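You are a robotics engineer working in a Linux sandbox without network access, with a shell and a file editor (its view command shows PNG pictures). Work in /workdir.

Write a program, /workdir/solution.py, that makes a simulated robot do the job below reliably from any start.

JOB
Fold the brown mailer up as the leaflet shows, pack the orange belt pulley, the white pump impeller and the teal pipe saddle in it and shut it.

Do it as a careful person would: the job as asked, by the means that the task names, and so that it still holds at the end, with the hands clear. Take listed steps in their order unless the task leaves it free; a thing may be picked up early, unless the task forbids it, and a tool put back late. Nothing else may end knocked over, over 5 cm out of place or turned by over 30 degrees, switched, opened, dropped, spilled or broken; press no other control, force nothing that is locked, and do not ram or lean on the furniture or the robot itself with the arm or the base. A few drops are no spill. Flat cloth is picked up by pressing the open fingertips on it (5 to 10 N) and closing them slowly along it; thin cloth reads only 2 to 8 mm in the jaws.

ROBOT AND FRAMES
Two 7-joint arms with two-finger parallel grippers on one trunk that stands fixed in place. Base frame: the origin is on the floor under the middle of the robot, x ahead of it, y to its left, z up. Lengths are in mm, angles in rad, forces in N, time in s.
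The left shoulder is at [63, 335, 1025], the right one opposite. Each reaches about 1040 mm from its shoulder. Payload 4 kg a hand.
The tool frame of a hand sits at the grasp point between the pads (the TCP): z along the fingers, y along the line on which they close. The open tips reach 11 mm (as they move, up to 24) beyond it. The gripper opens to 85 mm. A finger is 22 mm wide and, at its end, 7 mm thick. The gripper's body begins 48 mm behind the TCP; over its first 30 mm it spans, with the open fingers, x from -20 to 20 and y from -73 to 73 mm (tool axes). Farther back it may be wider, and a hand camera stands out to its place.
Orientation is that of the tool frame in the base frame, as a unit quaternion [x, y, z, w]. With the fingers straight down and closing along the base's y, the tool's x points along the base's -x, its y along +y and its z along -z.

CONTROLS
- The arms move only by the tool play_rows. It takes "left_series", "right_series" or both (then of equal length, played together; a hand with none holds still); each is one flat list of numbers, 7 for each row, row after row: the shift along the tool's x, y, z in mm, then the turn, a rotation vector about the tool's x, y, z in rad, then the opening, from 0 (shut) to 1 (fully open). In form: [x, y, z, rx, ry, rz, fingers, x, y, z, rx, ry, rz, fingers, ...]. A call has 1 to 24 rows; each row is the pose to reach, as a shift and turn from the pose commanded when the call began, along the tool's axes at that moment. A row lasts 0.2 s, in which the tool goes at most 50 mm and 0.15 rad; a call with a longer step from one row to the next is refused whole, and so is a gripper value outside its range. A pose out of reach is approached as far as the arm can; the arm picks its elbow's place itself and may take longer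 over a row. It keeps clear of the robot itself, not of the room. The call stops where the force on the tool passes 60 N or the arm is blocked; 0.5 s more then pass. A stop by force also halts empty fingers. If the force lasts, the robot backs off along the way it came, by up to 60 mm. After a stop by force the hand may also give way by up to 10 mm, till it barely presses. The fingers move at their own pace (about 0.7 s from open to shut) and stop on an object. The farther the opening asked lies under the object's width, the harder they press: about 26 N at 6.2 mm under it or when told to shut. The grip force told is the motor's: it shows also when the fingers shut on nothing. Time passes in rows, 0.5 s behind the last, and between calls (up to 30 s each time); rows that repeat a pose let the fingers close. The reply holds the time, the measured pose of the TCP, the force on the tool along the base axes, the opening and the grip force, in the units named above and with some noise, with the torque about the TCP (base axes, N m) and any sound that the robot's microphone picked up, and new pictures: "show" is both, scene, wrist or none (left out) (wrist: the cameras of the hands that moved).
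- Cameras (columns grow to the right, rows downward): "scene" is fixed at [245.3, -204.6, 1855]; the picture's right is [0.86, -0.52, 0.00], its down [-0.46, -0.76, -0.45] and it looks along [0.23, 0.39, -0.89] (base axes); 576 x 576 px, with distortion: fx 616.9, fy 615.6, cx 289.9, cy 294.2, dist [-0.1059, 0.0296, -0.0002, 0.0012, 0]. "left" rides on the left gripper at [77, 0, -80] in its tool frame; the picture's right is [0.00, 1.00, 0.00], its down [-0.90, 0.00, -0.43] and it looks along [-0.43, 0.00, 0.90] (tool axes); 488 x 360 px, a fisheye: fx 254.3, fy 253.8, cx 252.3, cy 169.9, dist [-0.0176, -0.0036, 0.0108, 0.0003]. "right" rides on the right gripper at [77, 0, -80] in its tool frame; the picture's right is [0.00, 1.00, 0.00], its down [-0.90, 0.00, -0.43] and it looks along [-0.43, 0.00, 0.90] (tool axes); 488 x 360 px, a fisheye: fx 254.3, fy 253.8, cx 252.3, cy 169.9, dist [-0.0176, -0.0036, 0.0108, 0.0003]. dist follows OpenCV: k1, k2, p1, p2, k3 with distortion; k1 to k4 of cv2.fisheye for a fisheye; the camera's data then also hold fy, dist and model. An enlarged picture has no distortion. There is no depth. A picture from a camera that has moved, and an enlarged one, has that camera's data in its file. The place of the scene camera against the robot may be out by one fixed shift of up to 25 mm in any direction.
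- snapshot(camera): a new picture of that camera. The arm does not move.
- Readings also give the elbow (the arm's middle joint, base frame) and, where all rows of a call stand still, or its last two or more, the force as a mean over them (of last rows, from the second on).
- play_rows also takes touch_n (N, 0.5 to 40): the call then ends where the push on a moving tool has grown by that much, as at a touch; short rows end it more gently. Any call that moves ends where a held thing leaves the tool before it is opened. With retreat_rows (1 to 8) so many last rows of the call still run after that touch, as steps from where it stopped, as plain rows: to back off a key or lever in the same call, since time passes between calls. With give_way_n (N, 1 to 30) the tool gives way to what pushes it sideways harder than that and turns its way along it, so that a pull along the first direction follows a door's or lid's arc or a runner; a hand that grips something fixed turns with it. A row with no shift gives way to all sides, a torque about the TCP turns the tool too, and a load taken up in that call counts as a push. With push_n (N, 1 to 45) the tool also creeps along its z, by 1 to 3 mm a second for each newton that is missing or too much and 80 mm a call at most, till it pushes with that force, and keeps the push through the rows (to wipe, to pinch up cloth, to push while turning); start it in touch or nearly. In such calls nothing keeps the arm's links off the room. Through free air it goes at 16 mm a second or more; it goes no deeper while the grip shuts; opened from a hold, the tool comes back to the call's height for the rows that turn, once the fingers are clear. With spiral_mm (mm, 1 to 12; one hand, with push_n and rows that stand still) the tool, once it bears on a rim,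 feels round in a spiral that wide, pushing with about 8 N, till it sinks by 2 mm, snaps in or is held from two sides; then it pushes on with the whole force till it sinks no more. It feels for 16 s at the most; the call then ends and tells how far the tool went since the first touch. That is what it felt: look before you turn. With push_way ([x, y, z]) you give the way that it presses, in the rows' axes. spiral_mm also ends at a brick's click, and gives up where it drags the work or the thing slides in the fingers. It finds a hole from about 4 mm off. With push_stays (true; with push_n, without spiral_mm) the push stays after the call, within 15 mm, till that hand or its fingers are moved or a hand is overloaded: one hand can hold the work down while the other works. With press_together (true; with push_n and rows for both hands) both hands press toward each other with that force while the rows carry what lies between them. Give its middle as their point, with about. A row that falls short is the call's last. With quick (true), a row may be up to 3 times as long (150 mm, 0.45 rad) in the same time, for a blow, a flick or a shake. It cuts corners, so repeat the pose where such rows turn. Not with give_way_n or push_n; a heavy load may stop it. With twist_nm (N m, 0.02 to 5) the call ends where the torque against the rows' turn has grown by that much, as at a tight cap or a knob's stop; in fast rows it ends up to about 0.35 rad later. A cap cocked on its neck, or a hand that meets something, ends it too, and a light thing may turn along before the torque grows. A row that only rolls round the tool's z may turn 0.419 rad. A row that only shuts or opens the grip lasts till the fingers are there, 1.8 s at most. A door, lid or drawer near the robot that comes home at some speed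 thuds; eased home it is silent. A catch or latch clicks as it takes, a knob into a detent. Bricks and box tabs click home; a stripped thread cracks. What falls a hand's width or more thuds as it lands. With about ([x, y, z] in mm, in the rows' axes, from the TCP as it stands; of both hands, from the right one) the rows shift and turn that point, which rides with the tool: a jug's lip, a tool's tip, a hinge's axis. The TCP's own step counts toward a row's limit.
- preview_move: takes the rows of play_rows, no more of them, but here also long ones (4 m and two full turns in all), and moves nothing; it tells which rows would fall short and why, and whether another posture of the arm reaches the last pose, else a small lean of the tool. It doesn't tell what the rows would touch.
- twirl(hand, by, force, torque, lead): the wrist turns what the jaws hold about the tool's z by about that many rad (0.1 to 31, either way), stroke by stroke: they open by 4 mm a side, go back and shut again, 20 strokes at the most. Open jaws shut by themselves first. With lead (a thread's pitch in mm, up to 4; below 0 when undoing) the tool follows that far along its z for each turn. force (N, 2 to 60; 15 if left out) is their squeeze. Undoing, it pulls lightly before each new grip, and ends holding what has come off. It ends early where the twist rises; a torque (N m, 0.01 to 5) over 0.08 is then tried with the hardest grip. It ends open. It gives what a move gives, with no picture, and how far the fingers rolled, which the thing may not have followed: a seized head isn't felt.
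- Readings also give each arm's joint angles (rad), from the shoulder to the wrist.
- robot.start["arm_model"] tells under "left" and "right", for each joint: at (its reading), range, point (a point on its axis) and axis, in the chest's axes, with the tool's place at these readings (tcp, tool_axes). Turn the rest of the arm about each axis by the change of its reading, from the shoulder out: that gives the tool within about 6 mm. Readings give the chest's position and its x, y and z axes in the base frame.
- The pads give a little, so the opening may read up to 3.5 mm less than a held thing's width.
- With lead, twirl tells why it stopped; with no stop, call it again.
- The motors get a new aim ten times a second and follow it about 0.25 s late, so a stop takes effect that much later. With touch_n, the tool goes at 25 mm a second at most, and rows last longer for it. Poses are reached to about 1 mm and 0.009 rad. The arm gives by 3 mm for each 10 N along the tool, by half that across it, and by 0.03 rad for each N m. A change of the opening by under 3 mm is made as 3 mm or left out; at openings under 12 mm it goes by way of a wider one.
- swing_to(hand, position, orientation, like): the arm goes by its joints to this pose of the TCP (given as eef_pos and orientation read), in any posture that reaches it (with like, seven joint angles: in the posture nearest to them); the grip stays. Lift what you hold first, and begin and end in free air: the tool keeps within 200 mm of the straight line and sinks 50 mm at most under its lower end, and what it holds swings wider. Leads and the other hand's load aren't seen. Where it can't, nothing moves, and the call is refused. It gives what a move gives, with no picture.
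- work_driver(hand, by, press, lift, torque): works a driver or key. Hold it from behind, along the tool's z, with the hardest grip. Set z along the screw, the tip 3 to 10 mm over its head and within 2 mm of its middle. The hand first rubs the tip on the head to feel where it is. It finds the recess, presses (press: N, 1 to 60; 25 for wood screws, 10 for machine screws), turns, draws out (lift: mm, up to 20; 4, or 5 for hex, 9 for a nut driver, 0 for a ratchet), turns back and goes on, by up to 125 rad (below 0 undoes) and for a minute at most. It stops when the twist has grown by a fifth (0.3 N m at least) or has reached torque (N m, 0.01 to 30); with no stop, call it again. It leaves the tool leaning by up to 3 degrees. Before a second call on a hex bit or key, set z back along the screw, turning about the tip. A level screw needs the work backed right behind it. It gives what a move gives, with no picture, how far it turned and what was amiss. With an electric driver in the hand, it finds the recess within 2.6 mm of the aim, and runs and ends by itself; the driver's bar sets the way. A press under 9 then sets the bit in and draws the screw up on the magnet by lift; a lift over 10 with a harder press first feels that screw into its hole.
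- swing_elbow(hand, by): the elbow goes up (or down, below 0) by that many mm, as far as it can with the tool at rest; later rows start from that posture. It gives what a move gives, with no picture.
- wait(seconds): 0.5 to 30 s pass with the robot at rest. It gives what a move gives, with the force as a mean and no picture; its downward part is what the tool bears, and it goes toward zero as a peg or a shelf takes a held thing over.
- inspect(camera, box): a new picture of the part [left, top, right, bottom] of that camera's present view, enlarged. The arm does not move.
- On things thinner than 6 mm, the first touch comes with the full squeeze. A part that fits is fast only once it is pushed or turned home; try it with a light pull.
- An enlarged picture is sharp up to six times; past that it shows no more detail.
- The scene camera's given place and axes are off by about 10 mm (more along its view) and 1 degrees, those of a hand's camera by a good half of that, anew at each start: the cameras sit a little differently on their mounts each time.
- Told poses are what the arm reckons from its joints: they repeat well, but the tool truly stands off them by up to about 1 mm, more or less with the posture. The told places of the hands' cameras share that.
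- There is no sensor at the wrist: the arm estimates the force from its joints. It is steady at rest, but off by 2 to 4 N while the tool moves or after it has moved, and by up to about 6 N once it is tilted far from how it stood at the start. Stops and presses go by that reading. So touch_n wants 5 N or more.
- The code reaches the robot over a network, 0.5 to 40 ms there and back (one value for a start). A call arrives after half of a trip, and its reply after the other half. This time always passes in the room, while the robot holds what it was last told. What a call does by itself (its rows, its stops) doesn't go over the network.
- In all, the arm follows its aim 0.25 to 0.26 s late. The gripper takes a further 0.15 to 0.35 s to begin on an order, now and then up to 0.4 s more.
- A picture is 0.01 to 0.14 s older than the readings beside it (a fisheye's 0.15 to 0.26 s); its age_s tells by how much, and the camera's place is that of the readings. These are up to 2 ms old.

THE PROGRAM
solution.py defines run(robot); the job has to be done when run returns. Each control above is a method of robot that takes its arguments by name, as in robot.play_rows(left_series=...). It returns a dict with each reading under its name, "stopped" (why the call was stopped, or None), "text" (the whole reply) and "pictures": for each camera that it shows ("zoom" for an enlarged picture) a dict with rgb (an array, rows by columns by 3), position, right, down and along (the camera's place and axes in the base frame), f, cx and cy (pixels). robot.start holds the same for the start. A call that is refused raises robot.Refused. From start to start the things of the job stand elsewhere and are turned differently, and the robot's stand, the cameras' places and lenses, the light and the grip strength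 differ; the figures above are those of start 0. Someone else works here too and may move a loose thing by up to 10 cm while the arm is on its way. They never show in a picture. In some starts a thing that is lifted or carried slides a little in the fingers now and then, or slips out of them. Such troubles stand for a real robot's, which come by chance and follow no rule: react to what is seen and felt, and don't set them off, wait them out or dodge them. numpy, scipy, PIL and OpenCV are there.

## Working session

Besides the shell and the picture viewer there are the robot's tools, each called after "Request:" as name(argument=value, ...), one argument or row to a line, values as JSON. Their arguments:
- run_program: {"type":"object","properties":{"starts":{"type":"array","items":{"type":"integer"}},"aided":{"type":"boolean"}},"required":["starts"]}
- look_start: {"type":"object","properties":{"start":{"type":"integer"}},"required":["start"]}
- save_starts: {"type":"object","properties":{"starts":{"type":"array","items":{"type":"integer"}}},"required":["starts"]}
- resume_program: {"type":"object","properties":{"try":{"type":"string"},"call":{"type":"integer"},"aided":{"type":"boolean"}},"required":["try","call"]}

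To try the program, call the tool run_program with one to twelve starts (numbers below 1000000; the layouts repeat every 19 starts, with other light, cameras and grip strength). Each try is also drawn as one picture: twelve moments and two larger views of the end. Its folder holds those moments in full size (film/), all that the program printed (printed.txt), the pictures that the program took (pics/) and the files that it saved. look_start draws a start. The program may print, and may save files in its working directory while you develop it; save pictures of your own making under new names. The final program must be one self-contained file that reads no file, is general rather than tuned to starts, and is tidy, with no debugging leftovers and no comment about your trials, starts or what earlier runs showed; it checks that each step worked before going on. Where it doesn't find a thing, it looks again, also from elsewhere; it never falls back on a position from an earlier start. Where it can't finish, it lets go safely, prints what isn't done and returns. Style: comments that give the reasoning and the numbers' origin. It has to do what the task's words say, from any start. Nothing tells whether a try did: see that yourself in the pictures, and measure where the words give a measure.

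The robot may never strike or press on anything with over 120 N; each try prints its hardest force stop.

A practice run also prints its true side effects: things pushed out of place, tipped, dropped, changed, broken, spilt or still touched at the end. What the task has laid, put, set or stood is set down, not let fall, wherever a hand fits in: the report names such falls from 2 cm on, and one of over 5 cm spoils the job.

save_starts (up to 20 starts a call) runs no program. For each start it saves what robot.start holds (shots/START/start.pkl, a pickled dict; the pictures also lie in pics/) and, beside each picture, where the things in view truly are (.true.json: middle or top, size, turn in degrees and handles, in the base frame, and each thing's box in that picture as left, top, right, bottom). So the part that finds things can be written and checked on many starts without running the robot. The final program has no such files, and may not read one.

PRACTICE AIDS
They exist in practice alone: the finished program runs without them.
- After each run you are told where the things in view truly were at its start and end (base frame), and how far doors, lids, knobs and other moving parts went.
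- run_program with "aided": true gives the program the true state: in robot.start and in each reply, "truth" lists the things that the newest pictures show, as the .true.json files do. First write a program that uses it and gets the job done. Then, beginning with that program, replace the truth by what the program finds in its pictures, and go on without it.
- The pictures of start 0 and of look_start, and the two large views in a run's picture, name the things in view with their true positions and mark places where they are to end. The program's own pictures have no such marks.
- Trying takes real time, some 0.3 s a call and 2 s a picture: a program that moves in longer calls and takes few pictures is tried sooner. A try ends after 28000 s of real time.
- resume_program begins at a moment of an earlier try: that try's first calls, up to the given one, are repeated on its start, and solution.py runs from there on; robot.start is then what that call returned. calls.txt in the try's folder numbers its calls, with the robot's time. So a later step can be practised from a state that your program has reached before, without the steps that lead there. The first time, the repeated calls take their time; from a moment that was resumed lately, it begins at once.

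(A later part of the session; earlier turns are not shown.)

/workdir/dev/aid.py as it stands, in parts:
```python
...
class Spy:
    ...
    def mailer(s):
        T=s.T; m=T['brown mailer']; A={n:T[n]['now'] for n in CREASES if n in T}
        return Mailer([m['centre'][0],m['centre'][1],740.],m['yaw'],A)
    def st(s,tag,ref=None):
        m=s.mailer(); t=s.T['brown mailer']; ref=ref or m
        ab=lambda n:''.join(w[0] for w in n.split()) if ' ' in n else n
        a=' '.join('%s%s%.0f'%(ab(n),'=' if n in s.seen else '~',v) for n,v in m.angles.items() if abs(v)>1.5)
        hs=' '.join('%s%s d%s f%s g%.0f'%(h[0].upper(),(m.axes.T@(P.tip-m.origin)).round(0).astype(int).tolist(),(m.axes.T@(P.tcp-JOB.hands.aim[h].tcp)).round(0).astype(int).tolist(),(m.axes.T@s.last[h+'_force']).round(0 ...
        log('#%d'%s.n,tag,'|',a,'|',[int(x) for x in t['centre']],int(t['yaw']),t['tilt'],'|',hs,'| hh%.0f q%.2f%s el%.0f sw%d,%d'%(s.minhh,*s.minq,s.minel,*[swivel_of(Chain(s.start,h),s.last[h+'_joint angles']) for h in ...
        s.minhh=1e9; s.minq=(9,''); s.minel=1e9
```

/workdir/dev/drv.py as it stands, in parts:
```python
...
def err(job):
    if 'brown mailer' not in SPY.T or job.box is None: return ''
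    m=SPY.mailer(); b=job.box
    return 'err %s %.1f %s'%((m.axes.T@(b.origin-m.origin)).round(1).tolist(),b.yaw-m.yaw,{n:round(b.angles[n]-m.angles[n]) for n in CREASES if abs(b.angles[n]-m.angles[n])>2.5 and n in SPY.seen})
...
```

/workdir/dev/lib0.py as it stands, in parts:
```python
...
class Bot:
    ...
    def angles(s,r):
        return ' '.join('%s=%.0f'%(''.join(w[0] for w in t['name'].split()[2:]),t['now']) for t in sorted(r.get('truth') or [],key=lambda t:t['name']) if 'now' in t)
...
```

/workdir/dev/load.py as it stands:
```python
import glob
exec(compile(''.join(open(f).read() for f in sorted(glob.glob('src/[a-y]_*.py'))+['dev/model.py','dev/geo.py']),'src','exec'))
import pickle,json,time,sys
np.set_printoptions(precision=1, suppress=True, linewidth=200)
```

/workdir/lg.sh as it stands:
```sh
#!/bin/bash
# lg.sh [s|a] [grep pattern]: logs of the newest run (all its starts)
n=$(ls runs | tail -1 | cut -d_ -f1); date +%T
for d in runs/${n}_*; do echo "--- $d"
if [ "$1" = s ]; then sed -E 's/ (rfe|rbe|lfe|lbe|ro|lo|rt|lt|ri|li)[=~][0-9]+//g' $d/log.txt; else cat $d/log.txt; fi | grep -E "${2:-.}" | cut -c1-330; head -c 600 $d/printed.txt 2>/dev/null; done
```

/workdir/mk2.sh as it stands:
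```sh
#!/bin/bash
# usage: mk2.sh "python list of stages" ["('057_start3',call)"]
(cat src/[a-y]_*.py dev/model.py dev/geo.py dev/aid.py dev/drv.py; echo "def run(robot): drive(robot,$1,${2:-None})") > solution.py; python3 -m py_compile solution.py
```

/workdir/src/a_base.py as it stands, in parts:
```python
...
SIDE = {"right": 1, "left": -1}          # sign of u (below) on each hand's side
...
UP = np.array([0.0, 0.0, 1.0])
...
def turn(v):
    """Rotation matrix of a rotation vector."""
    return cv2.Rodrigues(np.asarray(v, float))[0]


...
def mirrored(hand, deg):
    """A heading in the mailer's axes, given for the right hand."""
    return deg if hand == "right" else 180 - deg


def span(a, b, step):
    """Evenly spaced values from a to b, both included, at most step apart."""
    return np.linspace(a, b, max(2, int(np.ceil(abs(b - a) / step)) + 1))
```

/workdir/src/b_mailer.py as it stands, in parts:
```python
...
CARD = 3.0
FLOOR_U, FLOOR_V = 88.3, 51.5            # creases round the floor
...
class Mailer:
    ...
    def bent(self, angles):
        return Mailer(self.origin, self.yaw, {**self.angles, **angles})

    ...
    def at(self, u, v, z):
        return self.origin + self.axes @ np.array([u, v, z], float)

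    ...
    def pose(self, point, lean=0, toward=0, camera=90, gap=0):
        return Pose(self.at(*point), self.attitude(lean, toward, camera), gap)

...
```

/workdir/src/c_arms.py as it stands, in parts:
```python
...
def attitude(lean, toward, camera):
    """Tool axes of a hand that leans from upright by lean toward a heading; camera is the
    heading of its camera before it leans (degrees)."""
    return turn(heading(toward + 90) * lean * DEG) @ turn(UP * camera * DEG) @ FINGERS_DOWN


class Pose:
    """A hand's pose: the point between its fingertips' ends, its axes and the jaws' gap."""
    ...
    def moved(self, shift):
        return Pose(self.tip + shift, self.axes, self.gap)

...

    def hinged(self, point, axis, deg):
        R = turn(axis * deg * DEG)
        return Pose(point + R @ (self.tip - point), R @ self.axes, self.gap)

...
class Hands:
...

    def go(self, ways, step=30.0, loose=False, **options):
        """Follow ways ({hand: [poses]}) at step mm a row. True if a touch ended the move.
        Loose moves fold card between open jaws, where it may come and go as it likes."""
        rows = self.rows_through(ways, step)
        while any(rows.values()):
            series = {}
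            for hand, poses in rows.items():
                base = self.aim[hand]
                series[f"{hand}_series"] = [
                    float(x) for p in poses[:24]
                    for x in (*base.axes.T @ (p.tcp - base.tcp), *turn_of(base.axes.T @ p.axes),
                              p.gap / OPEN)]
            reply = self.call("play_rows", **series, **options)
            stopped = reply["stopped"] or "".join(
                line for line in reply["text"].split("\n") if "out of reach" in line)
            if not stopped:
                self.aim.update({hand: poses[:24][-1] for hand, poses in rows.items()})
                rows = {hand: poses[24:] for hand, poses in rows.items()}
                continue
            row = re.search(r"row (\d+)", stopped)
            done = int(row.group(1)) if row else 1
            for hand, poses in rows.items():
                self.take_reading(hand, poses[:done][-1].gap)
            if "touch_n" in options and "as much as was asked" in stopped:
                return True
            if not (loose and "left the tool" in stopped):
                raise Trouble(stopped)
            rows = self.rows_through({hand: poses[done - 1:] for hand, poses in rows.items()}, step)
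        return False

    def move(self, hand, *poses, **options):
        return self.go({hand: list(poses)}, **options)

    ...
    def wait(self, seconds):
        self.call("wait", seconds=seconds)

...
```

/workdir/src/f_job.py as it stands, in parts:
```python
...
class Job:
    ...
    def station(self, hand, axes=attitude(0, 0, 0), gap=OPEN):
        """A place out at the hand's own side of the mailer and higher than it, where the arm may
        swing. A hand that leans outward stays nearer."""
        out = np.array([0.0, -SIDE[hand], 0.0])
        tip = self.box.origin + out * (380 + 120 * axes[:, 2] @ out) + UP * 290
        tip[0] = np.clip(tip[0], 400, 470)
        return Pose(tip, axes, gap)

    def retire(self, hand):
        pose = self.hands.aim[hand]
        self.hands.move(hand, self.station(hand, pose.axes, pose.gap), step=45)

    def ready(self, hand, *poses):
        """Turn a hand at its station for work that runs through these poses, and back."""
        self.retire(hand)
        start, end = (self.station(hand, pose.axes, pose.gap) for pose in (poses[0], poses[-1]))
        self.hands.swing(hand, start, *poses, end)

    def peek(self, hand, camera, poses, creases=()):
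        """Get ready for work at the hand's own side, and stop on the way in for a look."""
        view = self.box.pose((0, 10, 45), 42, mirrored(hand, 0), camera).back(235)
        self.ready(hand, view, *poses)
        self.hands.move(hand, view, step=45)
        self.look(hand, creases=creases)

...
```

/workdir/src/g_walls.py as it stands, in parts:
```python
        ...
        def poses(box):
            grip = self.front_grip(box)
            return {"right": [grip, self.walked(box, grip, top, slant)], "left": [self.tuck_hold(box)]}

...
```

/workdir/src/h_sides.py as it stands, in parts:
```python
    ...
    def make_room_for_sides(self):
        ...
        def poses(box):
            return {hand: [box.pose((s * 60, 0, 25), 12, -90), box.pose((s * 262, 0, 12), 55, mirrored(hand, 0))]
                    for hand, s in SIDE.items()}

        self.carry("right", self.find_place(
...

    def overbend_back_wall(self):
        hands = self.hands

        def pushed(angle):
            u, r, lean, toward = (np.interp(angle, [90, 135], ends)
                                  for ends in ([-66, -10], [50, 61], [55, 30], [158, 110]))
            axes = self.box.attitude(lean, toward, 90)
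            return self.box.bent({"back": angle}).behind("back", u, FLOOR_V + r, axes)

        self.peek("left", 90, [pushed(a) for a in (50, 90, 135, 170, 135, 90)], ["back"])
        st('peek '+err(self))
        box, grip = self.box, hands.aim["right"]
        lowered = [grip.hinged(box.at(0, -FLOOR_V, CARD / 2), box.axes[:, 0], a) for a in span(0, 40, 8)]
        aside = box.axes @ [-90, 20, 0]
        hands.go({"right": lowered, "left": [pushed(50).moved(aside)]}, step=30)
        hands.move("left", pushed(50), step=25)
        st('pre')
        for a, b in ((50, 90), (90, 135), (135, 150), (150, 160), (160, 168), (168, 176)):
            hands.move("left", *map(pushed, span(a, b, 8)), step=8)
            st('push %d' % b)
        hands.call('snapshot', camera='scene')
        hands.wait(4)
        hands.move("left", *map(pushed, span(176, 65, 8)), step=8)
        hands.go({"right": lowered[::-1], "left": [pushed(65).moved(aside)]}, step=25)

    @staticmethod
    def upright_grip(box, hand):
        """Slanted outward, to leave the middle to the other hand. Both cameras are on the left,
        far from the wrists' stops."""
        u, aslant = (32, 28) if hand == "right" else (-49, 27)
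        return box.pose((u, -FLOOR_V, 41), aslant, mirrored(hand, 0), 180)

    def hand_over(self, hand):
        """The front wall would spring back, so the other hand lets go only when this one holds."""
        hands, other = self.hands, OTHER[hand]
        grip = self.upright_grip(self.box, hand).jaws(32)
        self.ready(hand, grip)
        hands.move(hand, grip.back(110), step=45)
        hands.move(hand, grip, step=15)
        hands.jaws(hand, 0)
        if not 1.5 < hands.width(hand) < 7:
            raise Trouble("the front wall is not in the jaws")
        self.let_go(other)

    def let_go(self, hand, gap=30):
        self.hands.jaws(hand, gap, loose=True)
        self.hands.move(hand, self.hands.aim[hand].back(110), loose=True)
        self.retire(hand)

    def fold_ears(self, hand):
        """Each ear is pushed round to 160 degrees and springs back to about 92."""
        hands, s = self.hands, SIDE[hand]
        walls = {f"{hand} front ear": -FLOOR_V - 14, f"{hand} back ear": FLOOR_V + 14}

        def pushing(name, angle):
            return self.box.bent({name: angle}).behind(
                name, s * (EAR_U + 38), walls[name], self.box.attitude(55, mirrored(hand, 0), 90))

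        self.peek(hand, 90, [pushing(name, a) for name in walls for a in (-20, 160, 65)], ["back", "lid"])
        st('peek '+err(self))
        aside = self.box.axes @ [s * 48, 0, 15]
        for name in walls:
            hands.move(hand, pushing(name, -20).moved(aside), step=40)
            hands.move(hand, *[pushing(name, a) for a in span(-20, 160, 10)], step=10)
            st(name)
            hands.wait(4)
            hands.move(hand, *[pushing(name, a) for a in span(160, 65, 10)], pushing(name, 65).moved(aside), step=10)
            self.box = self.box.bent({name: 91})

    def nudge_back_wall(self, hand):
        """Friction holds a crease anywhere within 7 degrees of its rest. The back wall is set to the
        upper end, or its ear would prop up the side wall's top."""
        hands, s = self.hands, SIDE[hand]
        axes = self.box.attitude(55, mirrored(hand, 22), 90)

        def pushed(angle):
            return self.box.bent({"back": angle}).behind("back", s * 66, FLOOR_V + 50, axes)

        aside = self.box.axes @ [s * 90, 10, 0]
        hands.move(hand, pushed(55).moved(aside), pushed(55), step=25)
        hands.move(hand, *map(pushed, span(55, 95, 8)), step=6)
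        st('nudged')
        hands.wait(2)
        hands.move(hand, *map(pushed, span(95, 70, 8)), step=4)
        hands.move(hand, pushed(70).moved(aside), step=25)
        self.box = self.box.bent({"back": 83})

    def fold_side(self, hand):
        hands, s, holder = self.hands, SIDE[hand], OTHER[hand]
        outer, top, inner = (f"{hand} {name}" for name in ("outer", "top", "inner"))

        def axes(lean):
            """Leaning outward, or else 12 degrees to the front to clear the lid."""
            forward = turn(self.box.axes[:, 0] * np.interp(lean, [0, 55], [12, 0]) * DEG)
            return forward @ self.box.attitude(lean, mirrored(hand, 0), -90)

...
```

Request:
resume_program(
  try="061_start29",
  call=91,
  aided=true,
)

```text
start 29: the program ran to its end; ended at 265 s after 19 calls; force stops 0; side effects: parcel front is still touched; picture: runs/067_start29/film.png
truly, at the start (base frame, mm): brown mailer middle [385.0, 143.0, 741.0], turned -36.0 degrees; orange belt pulley middle [521.0, -115.0, 752.0], turned -172.0 degrees; brown mailer inside top [388.0, 147.0, 743.0], turned -36.0 degrees; white pump impeller middle [530.0, -185.0, 752.0], turned -172.0 degrees; teal pipe saddle middle [539.0, -254.0, 752.0], turned -172.0 degrees; brown mailer lid middle [486.0, 280.0, 741.0], turned to -0.0 degrees (shut 90.0, open 0.0); brown mailer back wall middle [436.0, 212.0, 741.0], turned to -0.0 degrees (shut 90.0, open 0.0); brown mailer right lid wing middle [568.0, 218.0, 741.0], turned to 0.0 degrees (shut 90.0, open 0.0); brown mailer right back ear middle [522.0, 147.0, 741.0], turned to 0.0 degrees (shut 90.0, open 0.0); brown mailer tuck flap middle [534.0, 344.0, 741.0], turned to -0.0 degrees (shut 90.0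, open 0.0); brown mailer left lid wing middle [404.0, 340.0, 741.0], turned to 0.0 degrees (shut 90.0, open 0.0); brown mailer left back ear middle [349.0, 275.0, 741.0], turned to 0.0 degrees (shut 90.0, open 0.0); brown mailer right outer wall middle [484.0, 70.0, 741.0], turned to -0.0 degrees (shut 90.0, open 0.0); brown mailer right wall top middle [514.0, 48.0, 741.0], turned to -0.0 degrees (shut 90.0, open 0.0); brown mailer left outer wall middle [287.0, 216.0, 741.0], turned to -0.0 degrees (shut 90.0, open 0.0); grey order tray middle [530.0, -185.0, 744.0], turned -172.0 degrees
truly, at the end (base frame, mm): brown mailer middle [445.0, 220.0, 742.0], turned -91.0 degrees; orange belt pulley middle [521.0, -115.0, 752.0], turned -172.0 degrees; brown mailer inside top [449.0, 220.0, 744.0], turned -91.0 degrees; white pump impeller middle [530.0, -185.0, 752.0], turned -172.0 degrees; teal pipe saddle middle [539.0, -254.0, 752.0], turned -172.0 degrees; brown mailer front wall middle [394.0, 221.0, 776.0], turned to 90.0 degrees (shut 90.0, open 0.0); brown mailer right front ear middle [391.0, 114.0, 775.0], turned to 0.0 degrees (shut 90.0, open 0.0); brown mailer left back ear middle [515.0, 324.0, 772.0], turned to -25.4 degrees (shut 90.0, open 0.0); brown mailer left lid wing middle [532.0, 320.0, 853.0], turned to 1.4 degrees (shut 90.0, open 0.0); brown mailer right outer wall middle [442.0, 98.0, 742.0], turned to 0.2 degrees (shut 90.0, open 0.0); brown mailer back wall middle [503.0, 219.0, 775.0], turned to 79.7 degrees (shut 90.0, open 0.0); brown mailer left wall top middle [449.0, 380.0, 742.0], turned to 0.0 degrees (shut 90.0, open 0.0); brown mailer left inner wall middle [450.0, 416.0, 742.0], turned to -0.0 degrees (shut 90.0, open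 0.0); brown mailer left outer wall middle [448.0, 343.0, 742.0], turned to 0.1 degrees (shut 90.0, open 0.0); brown mailer right back ear middle [511.0, 114.0, 771.0], turned to -30.3 degrees (shut 90.0, open 0.0); brown mailer right wall top middle [441.0, 60.0, 742.0], turned to -0.0 degrees (shut 90.0, open 0.0)
truly, parts that move: brown mailer lid turns from 90 (shut) to 0 (open) degrees: -0 at the start, -37.1 to 0.2 on the way, -13.3 at the end; brown mailer back wall turns from 90 (shut) to 0 (open) degrees: -0 at the start, -0 to 158.3 on the way, 79.7 at the end; brown mailer right lid wing turns from 90 (shut) to 0 (open) degrees: 0 at the start, 0 to 0.3 on the way, 0.3 at the end; brown mailer right back ear turns from 90 (shut) to 0 (open) degrees: 0 at the start, -63.3 to 0.2 on the way, -30.3 at the end; brown mailer tuck flap turns from 90 (shut) to 0 (open) degrees: -0 at the start, -2.2 to 0.4 on the way, -2.2 at the end; brown mailer left lid wing turns from 90 (shut) to 0 (open) degrees: 0 at the start, 0 to 1.5 on the way, 1.4 at the end; brown mailer left back ear turns from 90 (shut) to 0 (open) degrees: 0 at the start, -63.3 to 0.1 on the way, -25.4 at the end; brown mailer right outer wall turns from 90 (shut) to 0 (open) degrees: -0 at the start, -0 to 0.7 on the way, 0.2 at the end
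```

```bash
cd /workdir && ./lg.sh a
```

```text
05:21:52
--- runs/067_start29
#97 peek err [-0.4, 0.7, -0.0] 0.7 {} | front=90 back=66 | [445, 220, 742] -91 0 | R[30,-51,42] d[-1,0,2] f[-2,0,2] g3 L[-158,11,219] d[0,-1,0] f[-3,-1,0] g0 | hh130 q0.21l6 el1180 sw62,40
#99 pre | front=51 back=67 | [446, 220, 742] -91 0 | R[31,-77,33] d[-1,-1,2] f[-1,1,2] g3 L[-70,91,30] d[0,-2,0] f[-2,0,0] g0 | hh182 q0.34l6 el1084 sw40,46
#100 push 90 | front=53 back=89 | [445, 220, 743] -91 2 | R[31,-76,33] d[-1,-1,2] f[-1,1,1] g3 L[-63,63,52] d[0,-1,0] f[0,-1,-2] g0 | hh154 q0.68l6 el1146 sw40,45
#101 push 135 | front=51 back=134 | [445, 220, 742] -91 0 | R[31,-77,32] d[-1,-1,2] f[0,0,4] g3 L[-6,19,42] d[0,-1,0] f[1,1,2] g0 | hh89 q0.70r4 el1239 sw39,29
#102 push 150 | front=52 back=140 lid=-9 rbe=-5 lbe=-5 | [439, 221, 742] -90 0 | R[31,-77,33] d[-1,-7,2] f[0,-8,5] g3 L[-6,14,38] d[-1,6,4] f[-2,11,6] g0 | hh83 q0.69r4 el1241 sw40,29
#103 push 160 | front=52 back=143 lid=-14 tuck=-2 rbe=-11 lbe=-11 | [434, 222, 741] -89 0 | R[30,-76,33] d[-1,-10,3] f[2,-12,6] g3 L[-6,12,35] d[-2,10,7] f[-3,17,12] g0 | hh79 q0.69r4 el1241 sw40,29
#104 push 168 | front=52 back=147 lid=-20 tuck=-2 rbe=-20 lbe=-20 | [434, 223, 741] -89 0 | R[31,-76,33] d[-1,-11,3] f[4,-12,7] g3 L[-5,9,32] d[-1,14,10] f[-3,21,17] g0 | hh77 q0.69r4 el1242 sw40,28
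#105 push 176 | front=52 back=150 lid=-25 tuck=-2 rbe=-29 lbe=-29 | [434, 223, 741] -89 0 | R[31,-76,33] d[-2,-11,3] f[4,-12,6] g3 L[-5,6,29] d[-1,13,15] f[-3,19,28] g0 | hh75 q0.69r4 el1242 sw40,28
#110 == overbend_back_wall 47s err [-0.4, 0.7, -0.0] 0.7 {'back': -13, 'right back ear': 30, 'left back ear': 25} | front=90 back=80 lid~-13 tuck~-2 rbe=-30 lbe=-25 | [445, 220, 742] -91 0 | R[30,-51,42] d[-2,-1,2] f[-1,1,2] g3 L[-159,101,39] d[0,-2,0] f[0,-1,0] g0 | hh72 q0.37l6 el1098 sw59,45
```

```bash
cd /workdir && cat src/d_eyes.py; cat dev/pk.py
```

```text
# ------------------------------------------------------------------ pictures
# Colours are taken relative to the bare table and divided by brightness, so light and shade
# drop out. "Warm" is red less blue: card 0.49, pulley 1.1, impeller 0.1, saddle -0.6.

CARD_WARM = 0.49
USUAL_TABLE = 750.0                      # only a first guess; the height is measured


class Camera:
    """What is learnt about a hand's camera: its colour cast, and the error of its mount
    (a shift in mm and a turn in degrees, in the camera's own axes)."""

    def __init__(self):
        self.cast = None
        self.mount = np.zeros(6)


class Picture:
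    def __init__(self, shot, camera, balls):
        self.shot, self.camera = shot, camera
        rgb = shot["rgb"].astype(np.float32)
        if camera.cast is None:
            # The first picture shows mostly table, which is brighter than the floor.
            lit = rgb[rgb.mean(2) > np.median(rgb.mean(2))] + 1
            warm = (lit[:, 0] - lit[:, 2]) / lit.mean(1)
            table = np.median(lit[warm < np.percentile(warm, 30) + 0.1], axis=0)
            camera.cast = (table / table.mean()).astype(np.float32)
        rgb /= camera.cast
        self.bright = rgb.mean(2) + 4        # the 4 keeps the grain of black parts from counting
        self.warm = (rgb[..., 0] - rgb[..., 2]) / self.bright
        self.green = (rgb[..., 1] - (rgb[..., 0] + rgb[..., 2]) / 2) / self.bright
        self.clear = self.clear_of(balls)

    def place(self, mount=None):
        """The camera's true position and axes."""
        mount = self.camera.mount if mount is None else mount
        told = np.array([self.shot[axis] for axis in ("right", "down", "along")]).T
        return self.shot["position"] + told @ mount[:3], told @ turn(mount[3:] * DEG)

    def pixels(self, rays):
        """Where rays, in the camera's axes, meet the fisheye picture."""
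        out = np.hypot(rays[..., 0], rays[..., 1]) + 1e-9
        angle = np.arctan2(out, rays[..., 2])
        scale = angle * np.polyval([*self.shot["dist"][::-1], 1], np.minimum(angle, 1.3) ** 2) / out
        return ((rays[..., 0] * scale * self.shot["f"] + self.shot["cx"]).astype(np.float32),
                (rays[..., 1] * scale * self.shot["fy"] + self.shot["cy"]).astype(np.float32))

    def clear_of(self, balls):
        """1 where neither the robot nor the lens's dark rim is in the way."""
        position, axes = self.place()
        rows, columns = np.indices(self.bright.shape)
        x, y = (columns - self.shot["cx"]) / self.shot["f"], (rows - self.shot["cy"]) / self.shot["fy"]
        angle = np.hypot(x, y)
        rays = np.dstack([x * np.sinc(angle / np.pi), y * np.sinc(angle / np.pi), np.cos(angle)])
        clear = angle < 1.0
        for ball in balls:
            middle = (ball[:3] - position) @ axes
            if middle @ middle > (ball[3] + 5) ** 2:        # not the camera's own ball
                clear &= rays @ middle < np.sqrt(middle @ middle - ball[3] ** 2)
        return clear.astype(np.float32)

    def sample(self, points, *layers):
        """The layers' values at a grid of points of the base frame."""
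        position, axes = self.place()
        at = self.pixels((points - position) @ axes)
        return [cv2.remap(layer, *at, cv2.INTER_LINEAR) for layer in layers]


class Silhouette:
    """The card in a picture, redrawn without distortion round the place where the mailer is
    thought to be, at one pixel for so many of the camera's."""

    def __init__(self, picture, mailer, coarse, margin):
        self.picture, self.focal = picture, picture.shot["f"] / coarse
        position, axes = picture.place()
        rays = (np.vstack(mailer.corners()) - position) @ axes
        ahead = unit((rays / np.linalg.norm(rays, axis=1)[:, None]).mean(0))
        across = unit(np.cross([0, 1, 0], ahead))
        self.aim = np.array([across, np.cross(ahead, across), ahead]).T
        flat = rays @ self.aim
        flat = flat[:, :2] / np.maximum(flat[:, 2:], 1)
        room = margin / np.linalg.norm(rays, axis=1).mean()
        self.corner, far = np.maximum(flat.min(0) - room, -1.4), np.minimum(flat.max(0) + room, 1.4)
        x, y = np.meshgrid(*(np.arange(a, b, 1 / self.focal) for a, b in zip(self.corner, far)))
        at = picture.pixels(np.dstack([x, y, np.ones_like(x)]) @ self.aim.T)
        known = picture.clear * (picture.warm < 1.7 * CARD_WARM)
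        layers = np.dstack([np.clip(picture.warm / CARD_WARM * 1.6 - 0.3, 0, 1), known])
        layers = cv2.remap(cv2.blur(layers, (coarse | 1, coarse | 1)), *at, cv2.INTER_LINEAR)
        self.card, self.known = layers[..., 0], layers[..., 1] > 0.9

    def drawn(self, corners, mount=None):
        """The model's silhouette, drawn three times as fine and shrunk, for smooth edges."""
        position, axes = self.picture.place(mount)
        canvas = np.zeros(np.multiply(self.card.shape, 3), np.uint8)
        for points in corners:
            rays = (points - position) @ axes @ self.aim
            at = (rays[:, :2] / np.maximum(rays[:, 2:], 10) - self.corner) * self.focal * 3 + 1
            cv2.fillConvexPoly(canvas, cv2.convexHull(np.int32(at * 16)), 255, shift=4)
        return cv2.resize(canvas, self.card.shape[::-1], interpolation=cv2.INTER_AREA) / np.float32(255)

    def misfit(self, corners, mount=None):
        return cv2.GaussianBlur((self.drawn(corners, mount) - self.card) * self.known, (0, 0), 1.2).ravel()


def cost(views, mailer):
    corners = mailer.corners()
    return sum(np.square(view.misfit(corners)).sum() for view in views)


def search_pose(pictures, mailer, reach, yaws):
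    """The best of a coarse grid of poses round the given one."""
    views = [Silhouette(picture, mailer, 8, reach + 150) for picture in pictures]
    shifts = span(-reach, reach, 30)
    return min((mailer.moved([x, y, 0], yaw) for x in shifts for y in shifts for yaw in yaws),
               key=lambda candidate: cost(views, candidate))


def search_angles(pictures, mailer, creases):
    """Try each crease over its whole range. One that hardly shows keeps its expected angle."""
    views = [Silhouette(picture, mailer, 2, 80) for picture in pictures]
    for name in creases:
        expected = mailer.angles[name]
        mailer = min((mailer.bent({name: angle}) for angle in [expected, *range(-10, 125, 10)]),
                     key=lambda m: cost(views, m) + 0.3 * abs(m.angles[name] - expected))
    return mailer


def fit(pictures, mailer, creases=(), height=False, cameras=(), levels=(6, 3, 1)):
    """Gauss-Newton fit of the mailer's pose and the named creases to its silhouettes, from coarse
    to fine; if asked, also of the table's height and the cameras' mounts."""
    n = 4 + len(creases)
    step = np.r_[0.7, 0.7, 0.7, 0.25, [0.8] * len(creases), ([0.7] * 3 + [0.15] * 3) * len(cameras)]
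    doubt = np.r_[50, 50, 50, 20, [12] * len(creases), ([4] * 3 + [0.5] * 3) * len(cameras)]
    x = np.r_[np.zeros(n), np.ravel([camera.mount for camera in cameras])]

    def model(x):
        return mailer.moved(x[:3], x[3]).bent({c: mailer.angles[c] + a for c, a in zip(creases, x[4:])})

    for coarse in levels:
        views = [Silhouette(picture, model(x), coarse, 10 + 8 * coarse) for picture in pictures]
        for _ in range(4 if coarse > 1 else 3):
            normal, pull = np.diag(doubt ** -2.0), x * doubt ** -2.0
            for view in views:
                own = [j for k, camera in enumerate(cameras) if camera is view.picture.camera
                       for j in range(n + 6 * k, n + 6 * k + 6)]
                free = [j for j in range(n) if j != 2 or height] + own

                def misfit(x):
                    return view.misfit(model(x).corners(), x[own] if own else None)

                nudges = np.diag(step * coarse)[free]
                slopes = np.array([(misfit(x + d) - misfit(x - d)) / (2 * d.sum()) for d in nudges])
                normal[np.ix_(free, free)] += slopes @ slopes.T
                pull[free] += slopes @ misfit(x)
            x -= np.linalg.solve(normal, pull)
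            for k, camera in enumerate(cameras):
                camera.mount = x[n + 6 * k:n + 6 * k + 6].copy()
    return model(x)


def agreement(picture, mailer):
    """The share of the model's outline that has card just inside it and none just outside."""
    view = Silhouette(picture, mailer, 1, 20)
    shape = np.uint8(view.drawn(mailer.corners()) > 0.5)
    inside, outside = (cv2.distanceTransform(mask, cv2.DIST_L2, 3) for mask in (shape, 1 - shape))
    rim = (np.abs(inside + outside - 4.5) < 1) & view.known
    return 2 * np.mean((view.card[rim] > 0.5) == (shape[rim] > 0)) - 1 if rim.sum() > 400 else 0.0


def grid(xs, ys, z):
    """Points of a level plane; the first index runs along x, the second along y."""
    return np.stack(np.meshgrid(xs, ys, [z], indexing="ij"), -1)[:, :, 0]


def find_blank(pictures):
    """A rough pose of the flat blank: the biggest patch of card, tried every way round."""
    points = grid(np.arange(150, 900, 6.0), np.arange(-500, 700, 6.0), USUAL_TABLE)
    card = np.zeros(points.shape[:2], np.uint8)
    for picture in pictures:
        warm, clear = picture.sample(points, picture.warm, picture.clear)
        card |= (np.abs(warm - CARD_WARM) < 0.2) & (clear > 0.9)
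    depth = cv2.GaussianBlur(np.float32(card), (0, 0), 15)
    middle = points[np.unravel_index(depth.argmax(), depth.shape)]
    # The card's middle lies about 50 mm from the floor panel's, toward the lid.
    views = [Silhouette(picture, Mailer(middle, 0), 8, 200) for picture in pictures]
    rough = min((Mailer(middle - 50 * heading(yaw + 90), yaw) for yaw in range(-270, 90, 10)),
                key=lambda candidate: cost(views, candidate))
    return search_pose(pictures, rough, 30, (-10, 0, 10))


def front_edge(pictures, mailer, y):
    """x of the table's near edge about y: the first sharp fall in brightness toward the robot."""
    xs, found = np.arange(mailer.origin[0] + 60, 100, -1.0), []
    for picture in pictures:
        bright, warm, clear = picture.sample(grid(xs, np.arange(y - 200, y + 200, 5.0), mailer.origin[2]),
                                             picture.bright, picture.warm, picture.clear)
        level = np.log(cv2.blur(bright, (1, 3)) + 1)
        fall = level[:-4] - level[4:]
        bare = cv2.erode(np.uint8((clear > 0.9) & (np.abs(warm) < 0.25) | (clear > 0.9) & (bright < 40)),
                         np.ones((15, 1), np.uint8))[2:-2]
        for column, seen in zip((fall * bare).T, bare.T):
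            first = np.argmax(column > 0.15)
            if column[first] > 0.15 and seen[max(first - 3, 0):first + 6].all():
                found.append(xs[first + 2 + np.argmax(column[first:first + 6])])
    # Rims of other things give scattered answers; the edge gives the same one all along.
    found = np.array(found)
    votes = [np.sum(np.abs(found - x) < 3) for x in found]
    if max(votes, default=0) < 25:
        raise Trouble("the table's edge was not seen")
    return np.median(found[np.abs(found - found[np.argmax(votes)]) < 3])


class Room:
    """How far each spot of the table is from the nearest thing other than the mailer. The table
    is plain and its shadows are soft, so a sharp contour that several views share is a thing."""

    CELL = 4.0

    def __init__(self, pictures, mailer, edge):
        self.xs, self.ys = np.arange(100, 1000, self.CELL), np.arange(-600, 800, self.CELL)
        points = grid(self.xs, self.ys, mailer.origin[2])
        blank = np.zeros(points.shape[:2], np.uint8)
        for corners in mailer.corners():
            cv2.fillConvexPoly(blank, cv2.convexHull(np.int32(self.cells(corners)[:, ::-1])), 1)
        wide = np.ones((7, 7), np.uint8)
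        votes, views = np.zeros_like(blank), np.zeros_like(blank)
        for picture in pictures:
            bright, warm, clear = picture.sample(points, picture.bright, picture.warm, picture.clear)
            contour = sum(cv2.morphologyEx(cv2.blur(layer, (2, 2)), cv2.MORPH_GRADIENT, np.ones((3, 3)))
                          for layer in (np.log(bright + 1), 0.5 * warm))
            seen = cv2.erode(clear, wide) > 0.9
            votes += cv2.dilate(np.uint8(contour > 0.2), np.ones((2, 2), np.uint8)) * seen
            views += seen
        taken = np.uint8(votes >= np.maximum(0.4 * views, np.clip(views, 1, 2)))
        taken[(cv2.dilate(blank, wide) > 0) | (points[..., 0] < edge + 24)] = 0
        _, labels, sizes, _ = cv2.connectedComponentsWithStats(taken)
        taken[sizes[labels, cv2.CC_STAT_AREA] < 16] = 0         # specks
        self.distance = cv2.distanceTransform(1 - taken, cv2.DIST_L2, 3) * self.CELL

    def cells(self, points):
        return np.rint((points[..., :2] - [self.xs[0], self.ys[0]]) / self.CELL).astype(int)

    def clearance(self, points):
        cells = np.clip(self.cells(points), 0, np.subtract(self.distance.shape, 1))
        return self.distance[cells[..., 0], cells[..., 1]].min()


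PART_HEIGHT = 16.0
PARTS = {"orange belt pulley": 46.0, "white pump impeller": 48.0, "teal pipe saddle": 23.0}  # width to grip


def find_part(picture, name, near, reach, top):
    """Middle and heading of a part whose top is at the given height, or None. The search runs
    over a square round near, drawn from above at 1.5 mm a pixel."""
    xs, ys = (np.arange(c - reach - 40, c + reach + 40, 1.5) for c in near[:2])
    points = grid(xs, ys, top - 4)
    bright, warm, green, clear = picture.sample(points, picture.bright, picture.warm, picture.green,
                                                picture.clear)
    if "orange" in name:
        mask, area = (warm > 0.78) & (green < -0.08), 1900
    elif "teal" in name:
        mask, area = (warm < -0.2) & (green > 0.16), 750
    else:
        # Vanes and their shadows make the impeller the only colourless thing that is rough all over.
        rough = cv2.blur(np.abs(cv2.Laplacian(cv2.blur(np.log(bright + 1), (2, 2)), -1, ksize=3)), (5, 5))
        ground = cv2.medianBlur(np.uint8(np.clip(bright, 0, 255)), 71)
        mask, area = (np.abs(warm - 0.1) < 0.15) & ((bright > 1.12 * ground) | (warm > 0.06) & (rough > 0.15)), 1900
    mask = np.uint8(mask & (clear > 0.9))
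    if area > 1000:
        disc = lambda size: cv2.getStructuringElement(cv2.MORPH_ELLIPSE, (size, size))
        mask = cv2.morphologyEx(cv2.morphologyEx(mask, cv2.MORPH_CLOSE, disc(5)), cv2.MORPH_OPEN, disc(13))
    best = None
    for contour in cv2.findContours(mask, cv2.RETR_EXTERNAL, cv2.CHAIN_APPROX_NONE)[0]:
        (column, row), sides, angle = cv2.minAreaRect(contour)
        long, short = np.sort(sides)[::-1] * 1.5
        error = abs(long - 50) + abs(short - PARTS[name])
        hidden = cv2.dilate(cv2.drawContours(np.zeros_like(mask), [contour], 0, 1), np.ones((5, 5))) * (clear < 0.9)
        if error < 22 and not hidden.any() and (best is None or error < best[0]):
            middle = np.array([xs[0] + 1.5 * row, ys[0] + 1.5 * column, top])
            best = error, middle, 90 - angle - 90 * (sides[0] < sides[1])
    return best and best[1:]
exec(open('dev/load.py').read())
def robot_balls(now):
    B=[]
    for h in SIDE:
        ax=Rotation.from_quat(now[h+'_orientation']).as_matrix(); g=min(85,now[h+'_grip_width'])
        P=Pose(now[h+'_eef_pos']+ax[:,2]*finger_reach(g),ax,g); B.append(hand_balls(P))
        B.append(np.c_[np.linspace(P.back(334).tip,now[h+'_elbow'],6),[70]*6])
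    return np.vstack(B)
def overlay(pic,m=None):
    im=(255*(pic.shot['rgb'][...,::-1]/255.)**0.8).astype(np.uint8).copy(); im[pic.clear<0.5,2]=np.minimum(255,im[pic.clear<0.5,2]+60.)
    if m is not None:
        pos,ax=pic.place()
        for n in PANELS:
            o=m.outline(n,1.5); o=np.vstack([np.linspace(a,b,6) for a,b in zip(o,np.roll(o,-1,0))])
            cv2.polylines(im,[np.int32(np.c_[pic.pixels((o-pos)@ax)]*16)],True,(0,255,0),1,cv2.LINE_AA,4)
    return im
def sheet(ims,cols,name='pics/v.png',k=1):
    ims=list(ims); h=max(i.shape[0] for i in ims); w=max(i.shape[1] for i in ims); ims=[cv2.copyMakeBorder(i,0,h-i.shape[0],0,w-i.shape[1],0) for i in ims]
    while len(ims)%cols: ims.append(ims[0]*0)
    o=np.vstack([np.hstack(ims[i:i+cols]) for i in range(0,len(ims),cols)]); cv2.imwrite(name,cv2.resize(o,None,fx=k,fy=k,interpolation=cv2.INTER_AREA))
def pictures(run):
    D=pickle.load(open(glob.glob(f'runs/{run}*/pics.pkl')[0],'rb')); cams={h:Camera() for h in SIDE}
    P=[Picture(d['shot'],cams[d['hand']],d['balls']) for d in D]
    for p,d in zip(P,D): p.d=d; cams[d['hand']].mount=d['mount']
    return P,cams
src=open('dev/drv.py').read(); exec(src[src.index('def plain'):src.index('def drive')])
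def state(run,n=None):
    fs=sorted(glob.glob(f'runs/{run}*/state_{n or "*"}.pkl'),key=lambda f:int(f.split('_')[-1][:-4])); return unplain(pickle.load(open(fs[-1],'rb')))
```

```bash
cd /workdir && python3 - <<'E'
s=open('src/h_sides.py').read()
a=s.index("    def overbend_back_wall(self):")
b=s.index("    @staticmethod\n    def upright_grip")
s=s[:a]+'''    @staticmethod
    def behind_back_wall(box, hand, angle):
        """The finger comes in from the side, under the lid, and moves to the middle as the wall
        goes over, where its push does not twist the mailer."""
        u, height, lean, toward = (np.interp(angle, [92, 135], ends)
                                   for ends in ([66, 10], [50, 61], [55, 30], [22, 70]))
        return box.bent({"back": angle}).behind(
            "back", SIDE[hand] * u, FLOOR_V + height, box.attitude(lean, mirrored(hand, toward), 90))

    @staticmethod
    def lowered(box, grip):
        """The way of a hand that takes the upright front wall down to 50 degrees."""
        return [grip.hinged(box.at(0, -FLOOR_V, CARD / 2), box.axes[:, 0], a) for a in span(0, 40, 8)]

    def overbend_back_wall(self):
        """To stand upright later, the wall has to go past 150 degrees once. That bends its ears
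        back and takes about 25 N, for which the arm gives by 15 degrees."""
        hands = self.hands

        def pushed(first, last):
            return [self.behind_back_wall(self.box, "left", a) for a in span(first, last, 8)]

        self.peek("left", 90, pushed(50, 170) + pushed(170, 60), ["back"])
        lowered = self.lowered(self.box, hands.aim["right"])
        start = pushed(self.box.angles["back"] - 14, 90)[0]
        hands.go({"right": lowered, "left": [start.moved(self.box.axes @ [-90, 20, 0])]})
        hands.move("left", start, step=25)
        hands.move("left", *pushed(self.box.angles["back"] - 14, 170), step=8)
        hands.wait(6)
        st('overbent')
        # The ears now stand back, so the hand leaves behind them.
        hands.move("left", *pushed(170, 70), step=8)
        st('released')
        behind = hands.aim["left"].moved(self.box.axes @ [0, 30, -15])
        hands.go({"right": lowered[::-1], "left": [behind, behind.moved(self.box.axes @ [-110, 0, 0])]}, step=25)
        self.box = self.box.bent({"back": 76, "lid": -6, "left back ear": -18, "right back ear": -18})

'''+s[b:]
a=s.index("        self.peek(hand, 90, [pushing(name, a)")
b=s.index("    def nudge_back_wall")
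s=s[:a]+'''        self.peek(hand, 90, [pushing(name, a) for name in walls for a in (-20, 160, 65)],
                  ["back", "lid", f"{hand} back ear"])
        st('peek '+err(self))
        aside = self.box.axes @ [s * 48, 0, 15]
        for name in walls:
            first = self.box.angles[name] - 20
            hands.move(hand, pushing(name, first).moved(aside), step=40)
            hands.move(hand, *[pushing(name, a) for a in span(first, 160, 10)], step=10)
            st(name)
            hands.wait(4)
            hands.move(hand, *[pushing(name, a) for a in span(160, 65, 10)], pushing(name, 65).moved(aside), step=10)
            self.box = self.box.bent({name: 91})

'''+s[b:]
a=s.index("        hands, s = self.hands, SIDE[hand]\n        axes = self.box.attitude(55, mirrored(hand, 22), 90)")
b=s.index("    def fold_side")
s=s[:a]+'''        hands, aside = self.hands, self.box.axes @ [SIDE[hand] * 90, 10, 0]
        way = [self.behind_back_wall(self.box, hand, a) for a in span(60, 92, 8)]
        hands.move(hand, way[0].moved(aside), way[0], step=25)
        hands.move(hand, *way, step=6)
        st('nudged')
        hands.wait(2)
        hands.move(hand, *way[:1:-1], step=4)
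        hands.move(hand, way[2].moved(aside), step=25)
        self.box = self.box.bent({"back": 86})

'''+s[b:]
s=s.replace('''            return {hand: [box.pose((s * 60, 0, 25), 12, -90), box.pose((s * 262, 0, 12), 55, mirrored(hand, 0))]
                    for hand, s in SIDE.items()}
''','''            ends = {hand: [box.pose((s * 60, 0, 25), 12, -90), box.pose((s * 262, 0, 12), 55, mirrored(hand, 0))]
                    for hand, s in SIDE.items()}
            ends["right"].append(self.lowered(box, self.upright_grip(box, "right"))[-1])
            return ends
''')
open('src/h_sides.py','w').write(s)
E
./mk2.sh "['overbend_back_wall',('fold_ears','left'),('hand_over','left'),('fold_ears','right'),('nudge_back_wall','right'),('fold_side','right'),('hand_over','right'),('fold_side','left')]" "('061_start29',91)"
```

```text
(no output)
```

Request:
resume_program(
  try="061_start29",
  call=91,
  aided=true,
)

```text
start 29: the program ran to its end; ended at 264 s after 14 calls; force stops 0; side effects: parcel front is still touched; picture: runs/068_start29/film.png
truly, at the start (base frame, mm): brown mailer middle [385.0, 143.0, 741.0], turned -36.0 degrees; orange belt pulley middle [521.0, -115.0, 752.0], turned -172.0 degrees; brown mailer inside top [388.0, 147.0, 743.0], turned -36.0 degrees; white pump impeller middle [530.0, -185.0, 752.0], turned -172.0 degrees; teal pipe saddle middle [539.0, -254.0, 752.0], turned -172.0 degrees; brown mailer lid middle [486.0, 280.0, 741.0], turned to -0.0 degrees (shut 90.0, open 0.0); brown mailer back wall middle [436.0, 212.0, 741.0], turned to -0.0 degrees (shut 90.0, open 0.0); brown mailer right lid wing middle [568.0, 218.0, 741.0], turned to 0.0 degrees (shut 90.0, open 0.0); brown mailer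 right back ear middle [522.0, 147.0, 741.0], turned to 0.0 degrees (shut 90.0, open 0.0); brown mailer tuck flap middle [534.0, 344.0, 741.0], turned to -0.0 degrees (shut 90.0, open 0.0); brown mailer left lid wing middle [404.0, 340.0, 741.0], turned to 0.0 degrees (shut 90.0, open 0.0); brown mailer left back ear middle [349.0, 275.0, 741.0], turned to 0.0 degrees (shut 90.0, open 0.0); brown mailer right outer wall middle [484.0, 70.0, 741.0], turned to -0.0 degrees (shut 90.0, open 0.0); brown mailer right wall top middle [514.0, 48.0, 741.0], turned to -0.0 degrees (shut 90.0, open 0.0); brown mailer left outer wall middle [287.0, 216.0, 741.0], turned to -0.0 degrees (shut 90.0, open 0.0); grey order tray middle [530.0, -185.0, 744.0], turned -172.0 degrees
truly, at the end (base frame, mm): brown mailer middle [445.0, 220.0, 742.0], turned -91.0 degrees; orange belt pulley middle [521.0, -115.0, 752.0], turned -172.0 degrees; brown mailer inside top [449.0, 220.0, 743.0], turned -91.0 degrees; white pump impeller middle [530.0, -185.0, 752.0], turned -172.0 degrees; teal pipe saddle middle [539.0, -254.0, 752.0], turned -172.0 degrees; brown mailer front wall middle [394.0, 221.0, 775.0], turned to 90.4 degrees (shut 90.0, open 0.0); brown mailer right front ear middle [392.0, 113.0, 774.0], turned to 0.0 degrees (shut 90.0, open 0.0); brown mailer right outer wall middle [442.0, 97.0, 742.0], turned to 0.2 degrees (shut 90.0, open 0.0); brown mailer back wall middle [504.0, 219.0, 775.0], turned to 76.7 degrees (shut 90.0, open 0.0); brown mailer right back ear middle [510.0, 113.0, 771.0], turned to -22.7 degrees (shut 90.0, open 0.0); brown mailer right wall top middle [442.0, 60.0, 742.0], turned to 0.0 degrees (shut 90.0, open 0.0); brown mailer left front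 ear middle [396.0, 329.0, 774.0], turned to 0.0 degrees (shut 90.0, open 0.0); brown mailer lid middle [533.0, 218.0, 853.0], turned to -11.9 degrees (shut 90.0, open 0.0); brown mailer right lid wing middle [531.0, 116.0, 852.0], turned to 0.3 degrees (shut 90.0, open 0.0); brown mailer right inner wall middle [441.0, 24.0, 742.0], turned to 0.0 degrees (shut 90.0, open 0.0); brown mailer left outer wall middle [447.0, 342.0, 742.0], turned to 0.4 degrees (shut 90.0, open 0.0)
truly, parts that move: brown mailer lid turns from 90 (shut) to 0 (open) degrees: -0 at the start, -30.6 to 0.2 on the way, -11.9 at the end; brown mailer back wall turns from 90 (shut) to 0 (open) degrees: -0 at the start, -0 to 153.7 on the way, 76.7 at the end; brown mailer right lid wing turns from 90 (shut) to 0 (open) degrees: 0 at the start, 0 to 0.3 on the way, 0.3 at the end; brown mailer right back ear turns from 90 (shut) to 0 (open) degrees: 0 at the start, -48.4 to 0.2 on the way, -22.7 at the end; brown mailer tuck flap turns from 90 (shut) to 0 (open) degrees: -0 at the start, -2.2 to -0 on the way, -2.2 at the end; brown mailer left lid wing turns from 90 (shut) to 0 (open) degrees: 0 at the start, 0 to 1.2 on the way, 1.2 at the end; brown mailer left back ear turns from 90 (shut) to 0 (open) degrees: 0 at the start, -48.4 to 0.1 on the way, -21.7 at the end; brown mailer right outer wall turns from 90 (shut) to 0 (open) degrees: -0 at the start, -0 to 0.7 on the way, 0.2 at the end
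```

```bash
cd /workdir && ./lg.sh a | sed -E 's/ d\[[-0-9,]*\]//g'
```

```text
05:24:10
--- runs/068_start29
#102 overbent | front=53 back=154 lid=-31 tuck=-2 rbe=-48 lbe=-48 | [434, 222, 741] -90 0 | R[31,-76,33] f[2,-12,6] g3 L[-6,4,26] f[0,14,12] g0 | hh73 q0.21l6 el1089 sw40,28
#103 released | front=51 back=79 lid=-12 tuck~-2 rbe~-48 lbe=-20 | [446, 219, 741] -91 0 | R[30,-77,32] f[-1,-1,1] g3 L[-69,79,43] f[-1,0,1] g0 | hh170 q0.64l6 el1135 sw40,45
#104 == overbend_back_wall 37s err [-0.7, 0.8, -0.0] 0.7 {'right back ear': 5, 'left back ear': 4} | front=90 back=77 lid~-12 tuck~-2 rbe=-23 lbe=-22 | [445, 220, 742] -91 0 | R[30,-51,42] f[-2,1,1] g3 L[-179,109,28] f[-1,-1,-1] g0 | hh238 q0.30l6 el1080 sw60,45
   #105 left hand out of reach, approached as far as the arm can: row 6 (row 6: joint 6 at its end (1 is at the shoulder); short by 10.0 mm and 0.017 rad)
#105 FAILED | front=90 back=77 lid=-12 tuck~-2 rbe=-23 lbe~-22 | [445, 220, 742] -91 0 | R[30,-51,42] f[-1,1,2] g3 L[-270,16,245] f[-1,-1,-1] g0 | hh246 q-0.01l6 el1191 sw60,43
Trouble('left hand out of reach, approached as far as the arm can: row 6 (row 6: joint 6 at its end (1 is at the shoulder); short by 10.0 mm and 0.017 rad)') drive:1311 fold_ears:1066 peek:733 ready:726 retire:722 move:379 go:374
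```

```bash
cd /workdir && python3 - <<'E'
s=open('src/c_arms.py').read()
s=s.replace('''    def hinged(self''','''    def upright(self):
        axis = np.cross(UP, self.axes[:, 2])
        lean = np.arccos(np.clip(-self.axes[2, 2], -1, 1))
        return Pose(self.tip, turn(axis / np.sinc(lean / np.pi)) @ self.axes, self.gap)

    def hinged(self''',1)
s=s.replace('''    def go(self, ways, step=30.0, loose=False, **options):
        """Follow ways ({hand: [poses]}) at step mm a row. True if a touch ended the move.
        Loose moves fold card between open jaws, where it may come and go as it likes."""''','''    def go(self, ways, step=30.0, loose=False, roughly=False, **options):
        """Follow ways ({hand: [poses]}) at step mm a row. True if a touch ended the move.
        Loose moves fold card between open jaws, where it may come and go as it likes.
        Rough ones are in free air, and may end where the arm reaches no farther."""''')
s=s.replace('''            if not (loose and "left the tool" in stopped):''','''            if roughly and "out of reach" in stopped:
                return False
            if not (loose and "left the tool" in stopped):''')
open('src/c_arms.py','w').write(s)
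s=open('src/f_job.py').read()
s=s.replace('''        pose = self.hands.aim[hand]
        self.hands.move(hand, self.station(hand, pose.axes, pose.gap), step=45)
''','''        pose = self.hands.aim[hand].upright()
        self.hands.move(hand, self.station(hand, pose.axes, pose.gap), step=45, roughly=True)
''')
s=s.replace("for pose in (poses[0], poses[-1]))","for pose in (poses[0], poses[-1].upright()))")
open('src/f_job.py','w').write(s)
E
python3 - <<'E'
import os; os.chdir('/workdir'); exec(open('dev/load.py').read())
for l in (0,20,55,90): print(Pose([0,0,0],attitude(l,40,10)).upright().axes.round(3)[:,[0,2]].T)
E
./mk2.sh "[('fold_ears','left'),('hand_over','left'),('fold_ears','right'),('nudge_back_wall','right'),('fold_side','right'),('hand_over','right'),('fold_side','left')]" "('068_start29',104)"
```

```text
[[ 1.   0.2  0. ]
 [ 0.   0.  -1. ]]
[[ 1.   0.2 -0. ]
 [ 0.  -0.  -1. ]]
[[ 1.   0.2  0. ]
 [ 0.   0.  -1. ]]
[[ 1.   0.2 -0. ]
 [ 0.  -0.  -1. ]]
```

Request:
resume_program(
  try="068_start29",
  call=104,
  aided=true,
)

```text
start 29: the program ran to its end; ended at 503 s after 99 calls; force stops 0; side effects: parcel front is still touched; picture: runs/069_start29/film.png
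truly, at the start (base frame, mm): brown mailer middle [385.0, 143.0, 741.0], turned -36.0 degrees; orange belt pulley middle [521.0, -115.0, 752.0], turned -172.0 degrees; brown mailer inside top [388.0, 147.0, 743.0], turned -36.0 degrees; white pump impeller middle [530.0, -185.0, 752.0], turned -172.0 degrees; teal pipe saddle middle [539.0, -254.0, 752.0], turned -172.0 degrees; brown mailer lid middle [486.0, 280.0, 741.0], turned to -0.0 degrees (shut 90.0, open 0.0); brown mailer back wall middle [436.0, 212.0, 741.0], turned to -0.0 degrees (shut 90.0, open 0.0); brown mailer right lid wing middle [568.0, 218.0, 741.0], turned to 0.0 degrees (shut 90.0, open 0.0); brown mailer right back ear middle [522.0, 147.0, 741.0], turned to 0.0 degrees (shut 90.0, open 0.0); brown mailer tuck flap middle [534.0, 344.0, 741.0], turned to -0.0 degrees (shut 90.0, open 0.0); brown mailer left lid wing middle [404.0, 340.0, 741.0], turned to 0.0 degrees (shut 90.0, open 0.0); brown mailer left back ear middle [349.0, 275.0, 741.0], turned to 0.0 degrees (shut 90.0, open 0.0); brown mailer right outer wall middle [484.0, 70.0, 741.0], turned to -0.0 degrees (shut 90.0, open 0.0); brown mailer right wall top middle [514.0, 48.0, 741.0], turned to -0.0 degrees (shut 90.0, open 0.0); brown mailer left outer wall middle [287.0, 216.0, 741.0], turned to -0.0 degrees (shut 90.0, open 0.0); grey order tray middle [530.0, -185.0, 744.0], turned -172.0 degrees
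truly, at the end (base frame, mm): brown mailer middle [445.0, 222.0, 741.0], turned -90.0 degrees; orange belt pulley middle [521.0, -115.0, 752.0], turned -172.0 degrees; brown mailer inside top [449.0, 222.0, 743.0], turned -90.0 degrees; white pump impeller middle [530.0, -185.0, 752.0], turned -172.0 degrees; teal pipe saddle middle [539.0, -254.0, 752.0], turned -172.0 degrees; brown mailer front wall middle [394.0, 221.0, 775.0], turned to 89.9 degrees (shut 90.0, open 0.0); brown mailer right front ear middle [417.0, 136.0, 774.0], turned to 89.5 degrees (shut 90.0, open 0.0); brown mailer right wall top middle [446.0, 136.0, 809.0], turned to 93.7 degrees (shut 90.0, open 0.0); brown mailer right inner wall middle [446.0, 140.0, 776.0], turned to 85.7 degrees (shut 90.0, open 0.0); brown mailer right outer wall middle [446.0, 133.0, 776.0], turned to 89.6 degrees (shut 90.0, open 0.0); brown mailer left inner wall middle [445.0, 322.0, 814.0], turned to 47.8 degrees (shut 90.0, open 0.0); brown mailer left lid wing middle [509.0, 324.0, 858.0], turned to 0.9 degrees (shut 90.0, open 0.0); brown mailer left wall top middle [445.0, 353.0, 797.0], turned to 57.1 degrees (shut 90.0, open 0.0); brown mailer back wall middle [498.0, 222.0, 776.0], turned to 88.8 degrees (shut 90.0, open 0.0); brown mailer lid middle [510.0, 222.0, 858.0], turned to -11.8 degrees (shut 90.0, open 0.0); brown mailer left front ear middle [416.0, 307.0, 774.0], turned to 88.9 degrees (shut 90.0, open 0.0)
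truly, parts that move: brown mailer lid turns from 90 (shut) to 0 (open) degrees: -0 at the start, -30.6 to 0.2 on the way, -11.8 at the end; brown mailer back wall turns from 90 (shut) to 0 (open) degrees: -0 at the start, -0 to 153.7 on the way, 88.8 at the end; brown mailer right lid wing turns from 90 (shut) to 0 (open) degrees: 0 at the start, 0 to 0.3 on the way, 0.2 at the end; brown mailer right back ear turns from 90 (shut) to 0 (open) degrees: 0 at the start, -48.4 to 161.4 on the way, 89.4 at the end; brown mailer tuck flap turns from 90 (shut) to 0 (open) degrees: -0 at the start, -2.2 to -0 on the way, -2.2 at the end; brown mailer left lid wing turns from 90 (shut) to 0 (open) degrees: 0 at the start, 0 to 1.2 on the way, 0.9 at the end; brown mailer left back ear turns from 90 (shut) to 0 (open) degrees: 0 at the start, -48.4 to 154.3 on the way, 89.1 at the end; brown mailer right outer wall turns from 90 (shut) to 0 (open) degrees: -0 at the start, -0 to 90.4 on the way, 89.6 at the end
```

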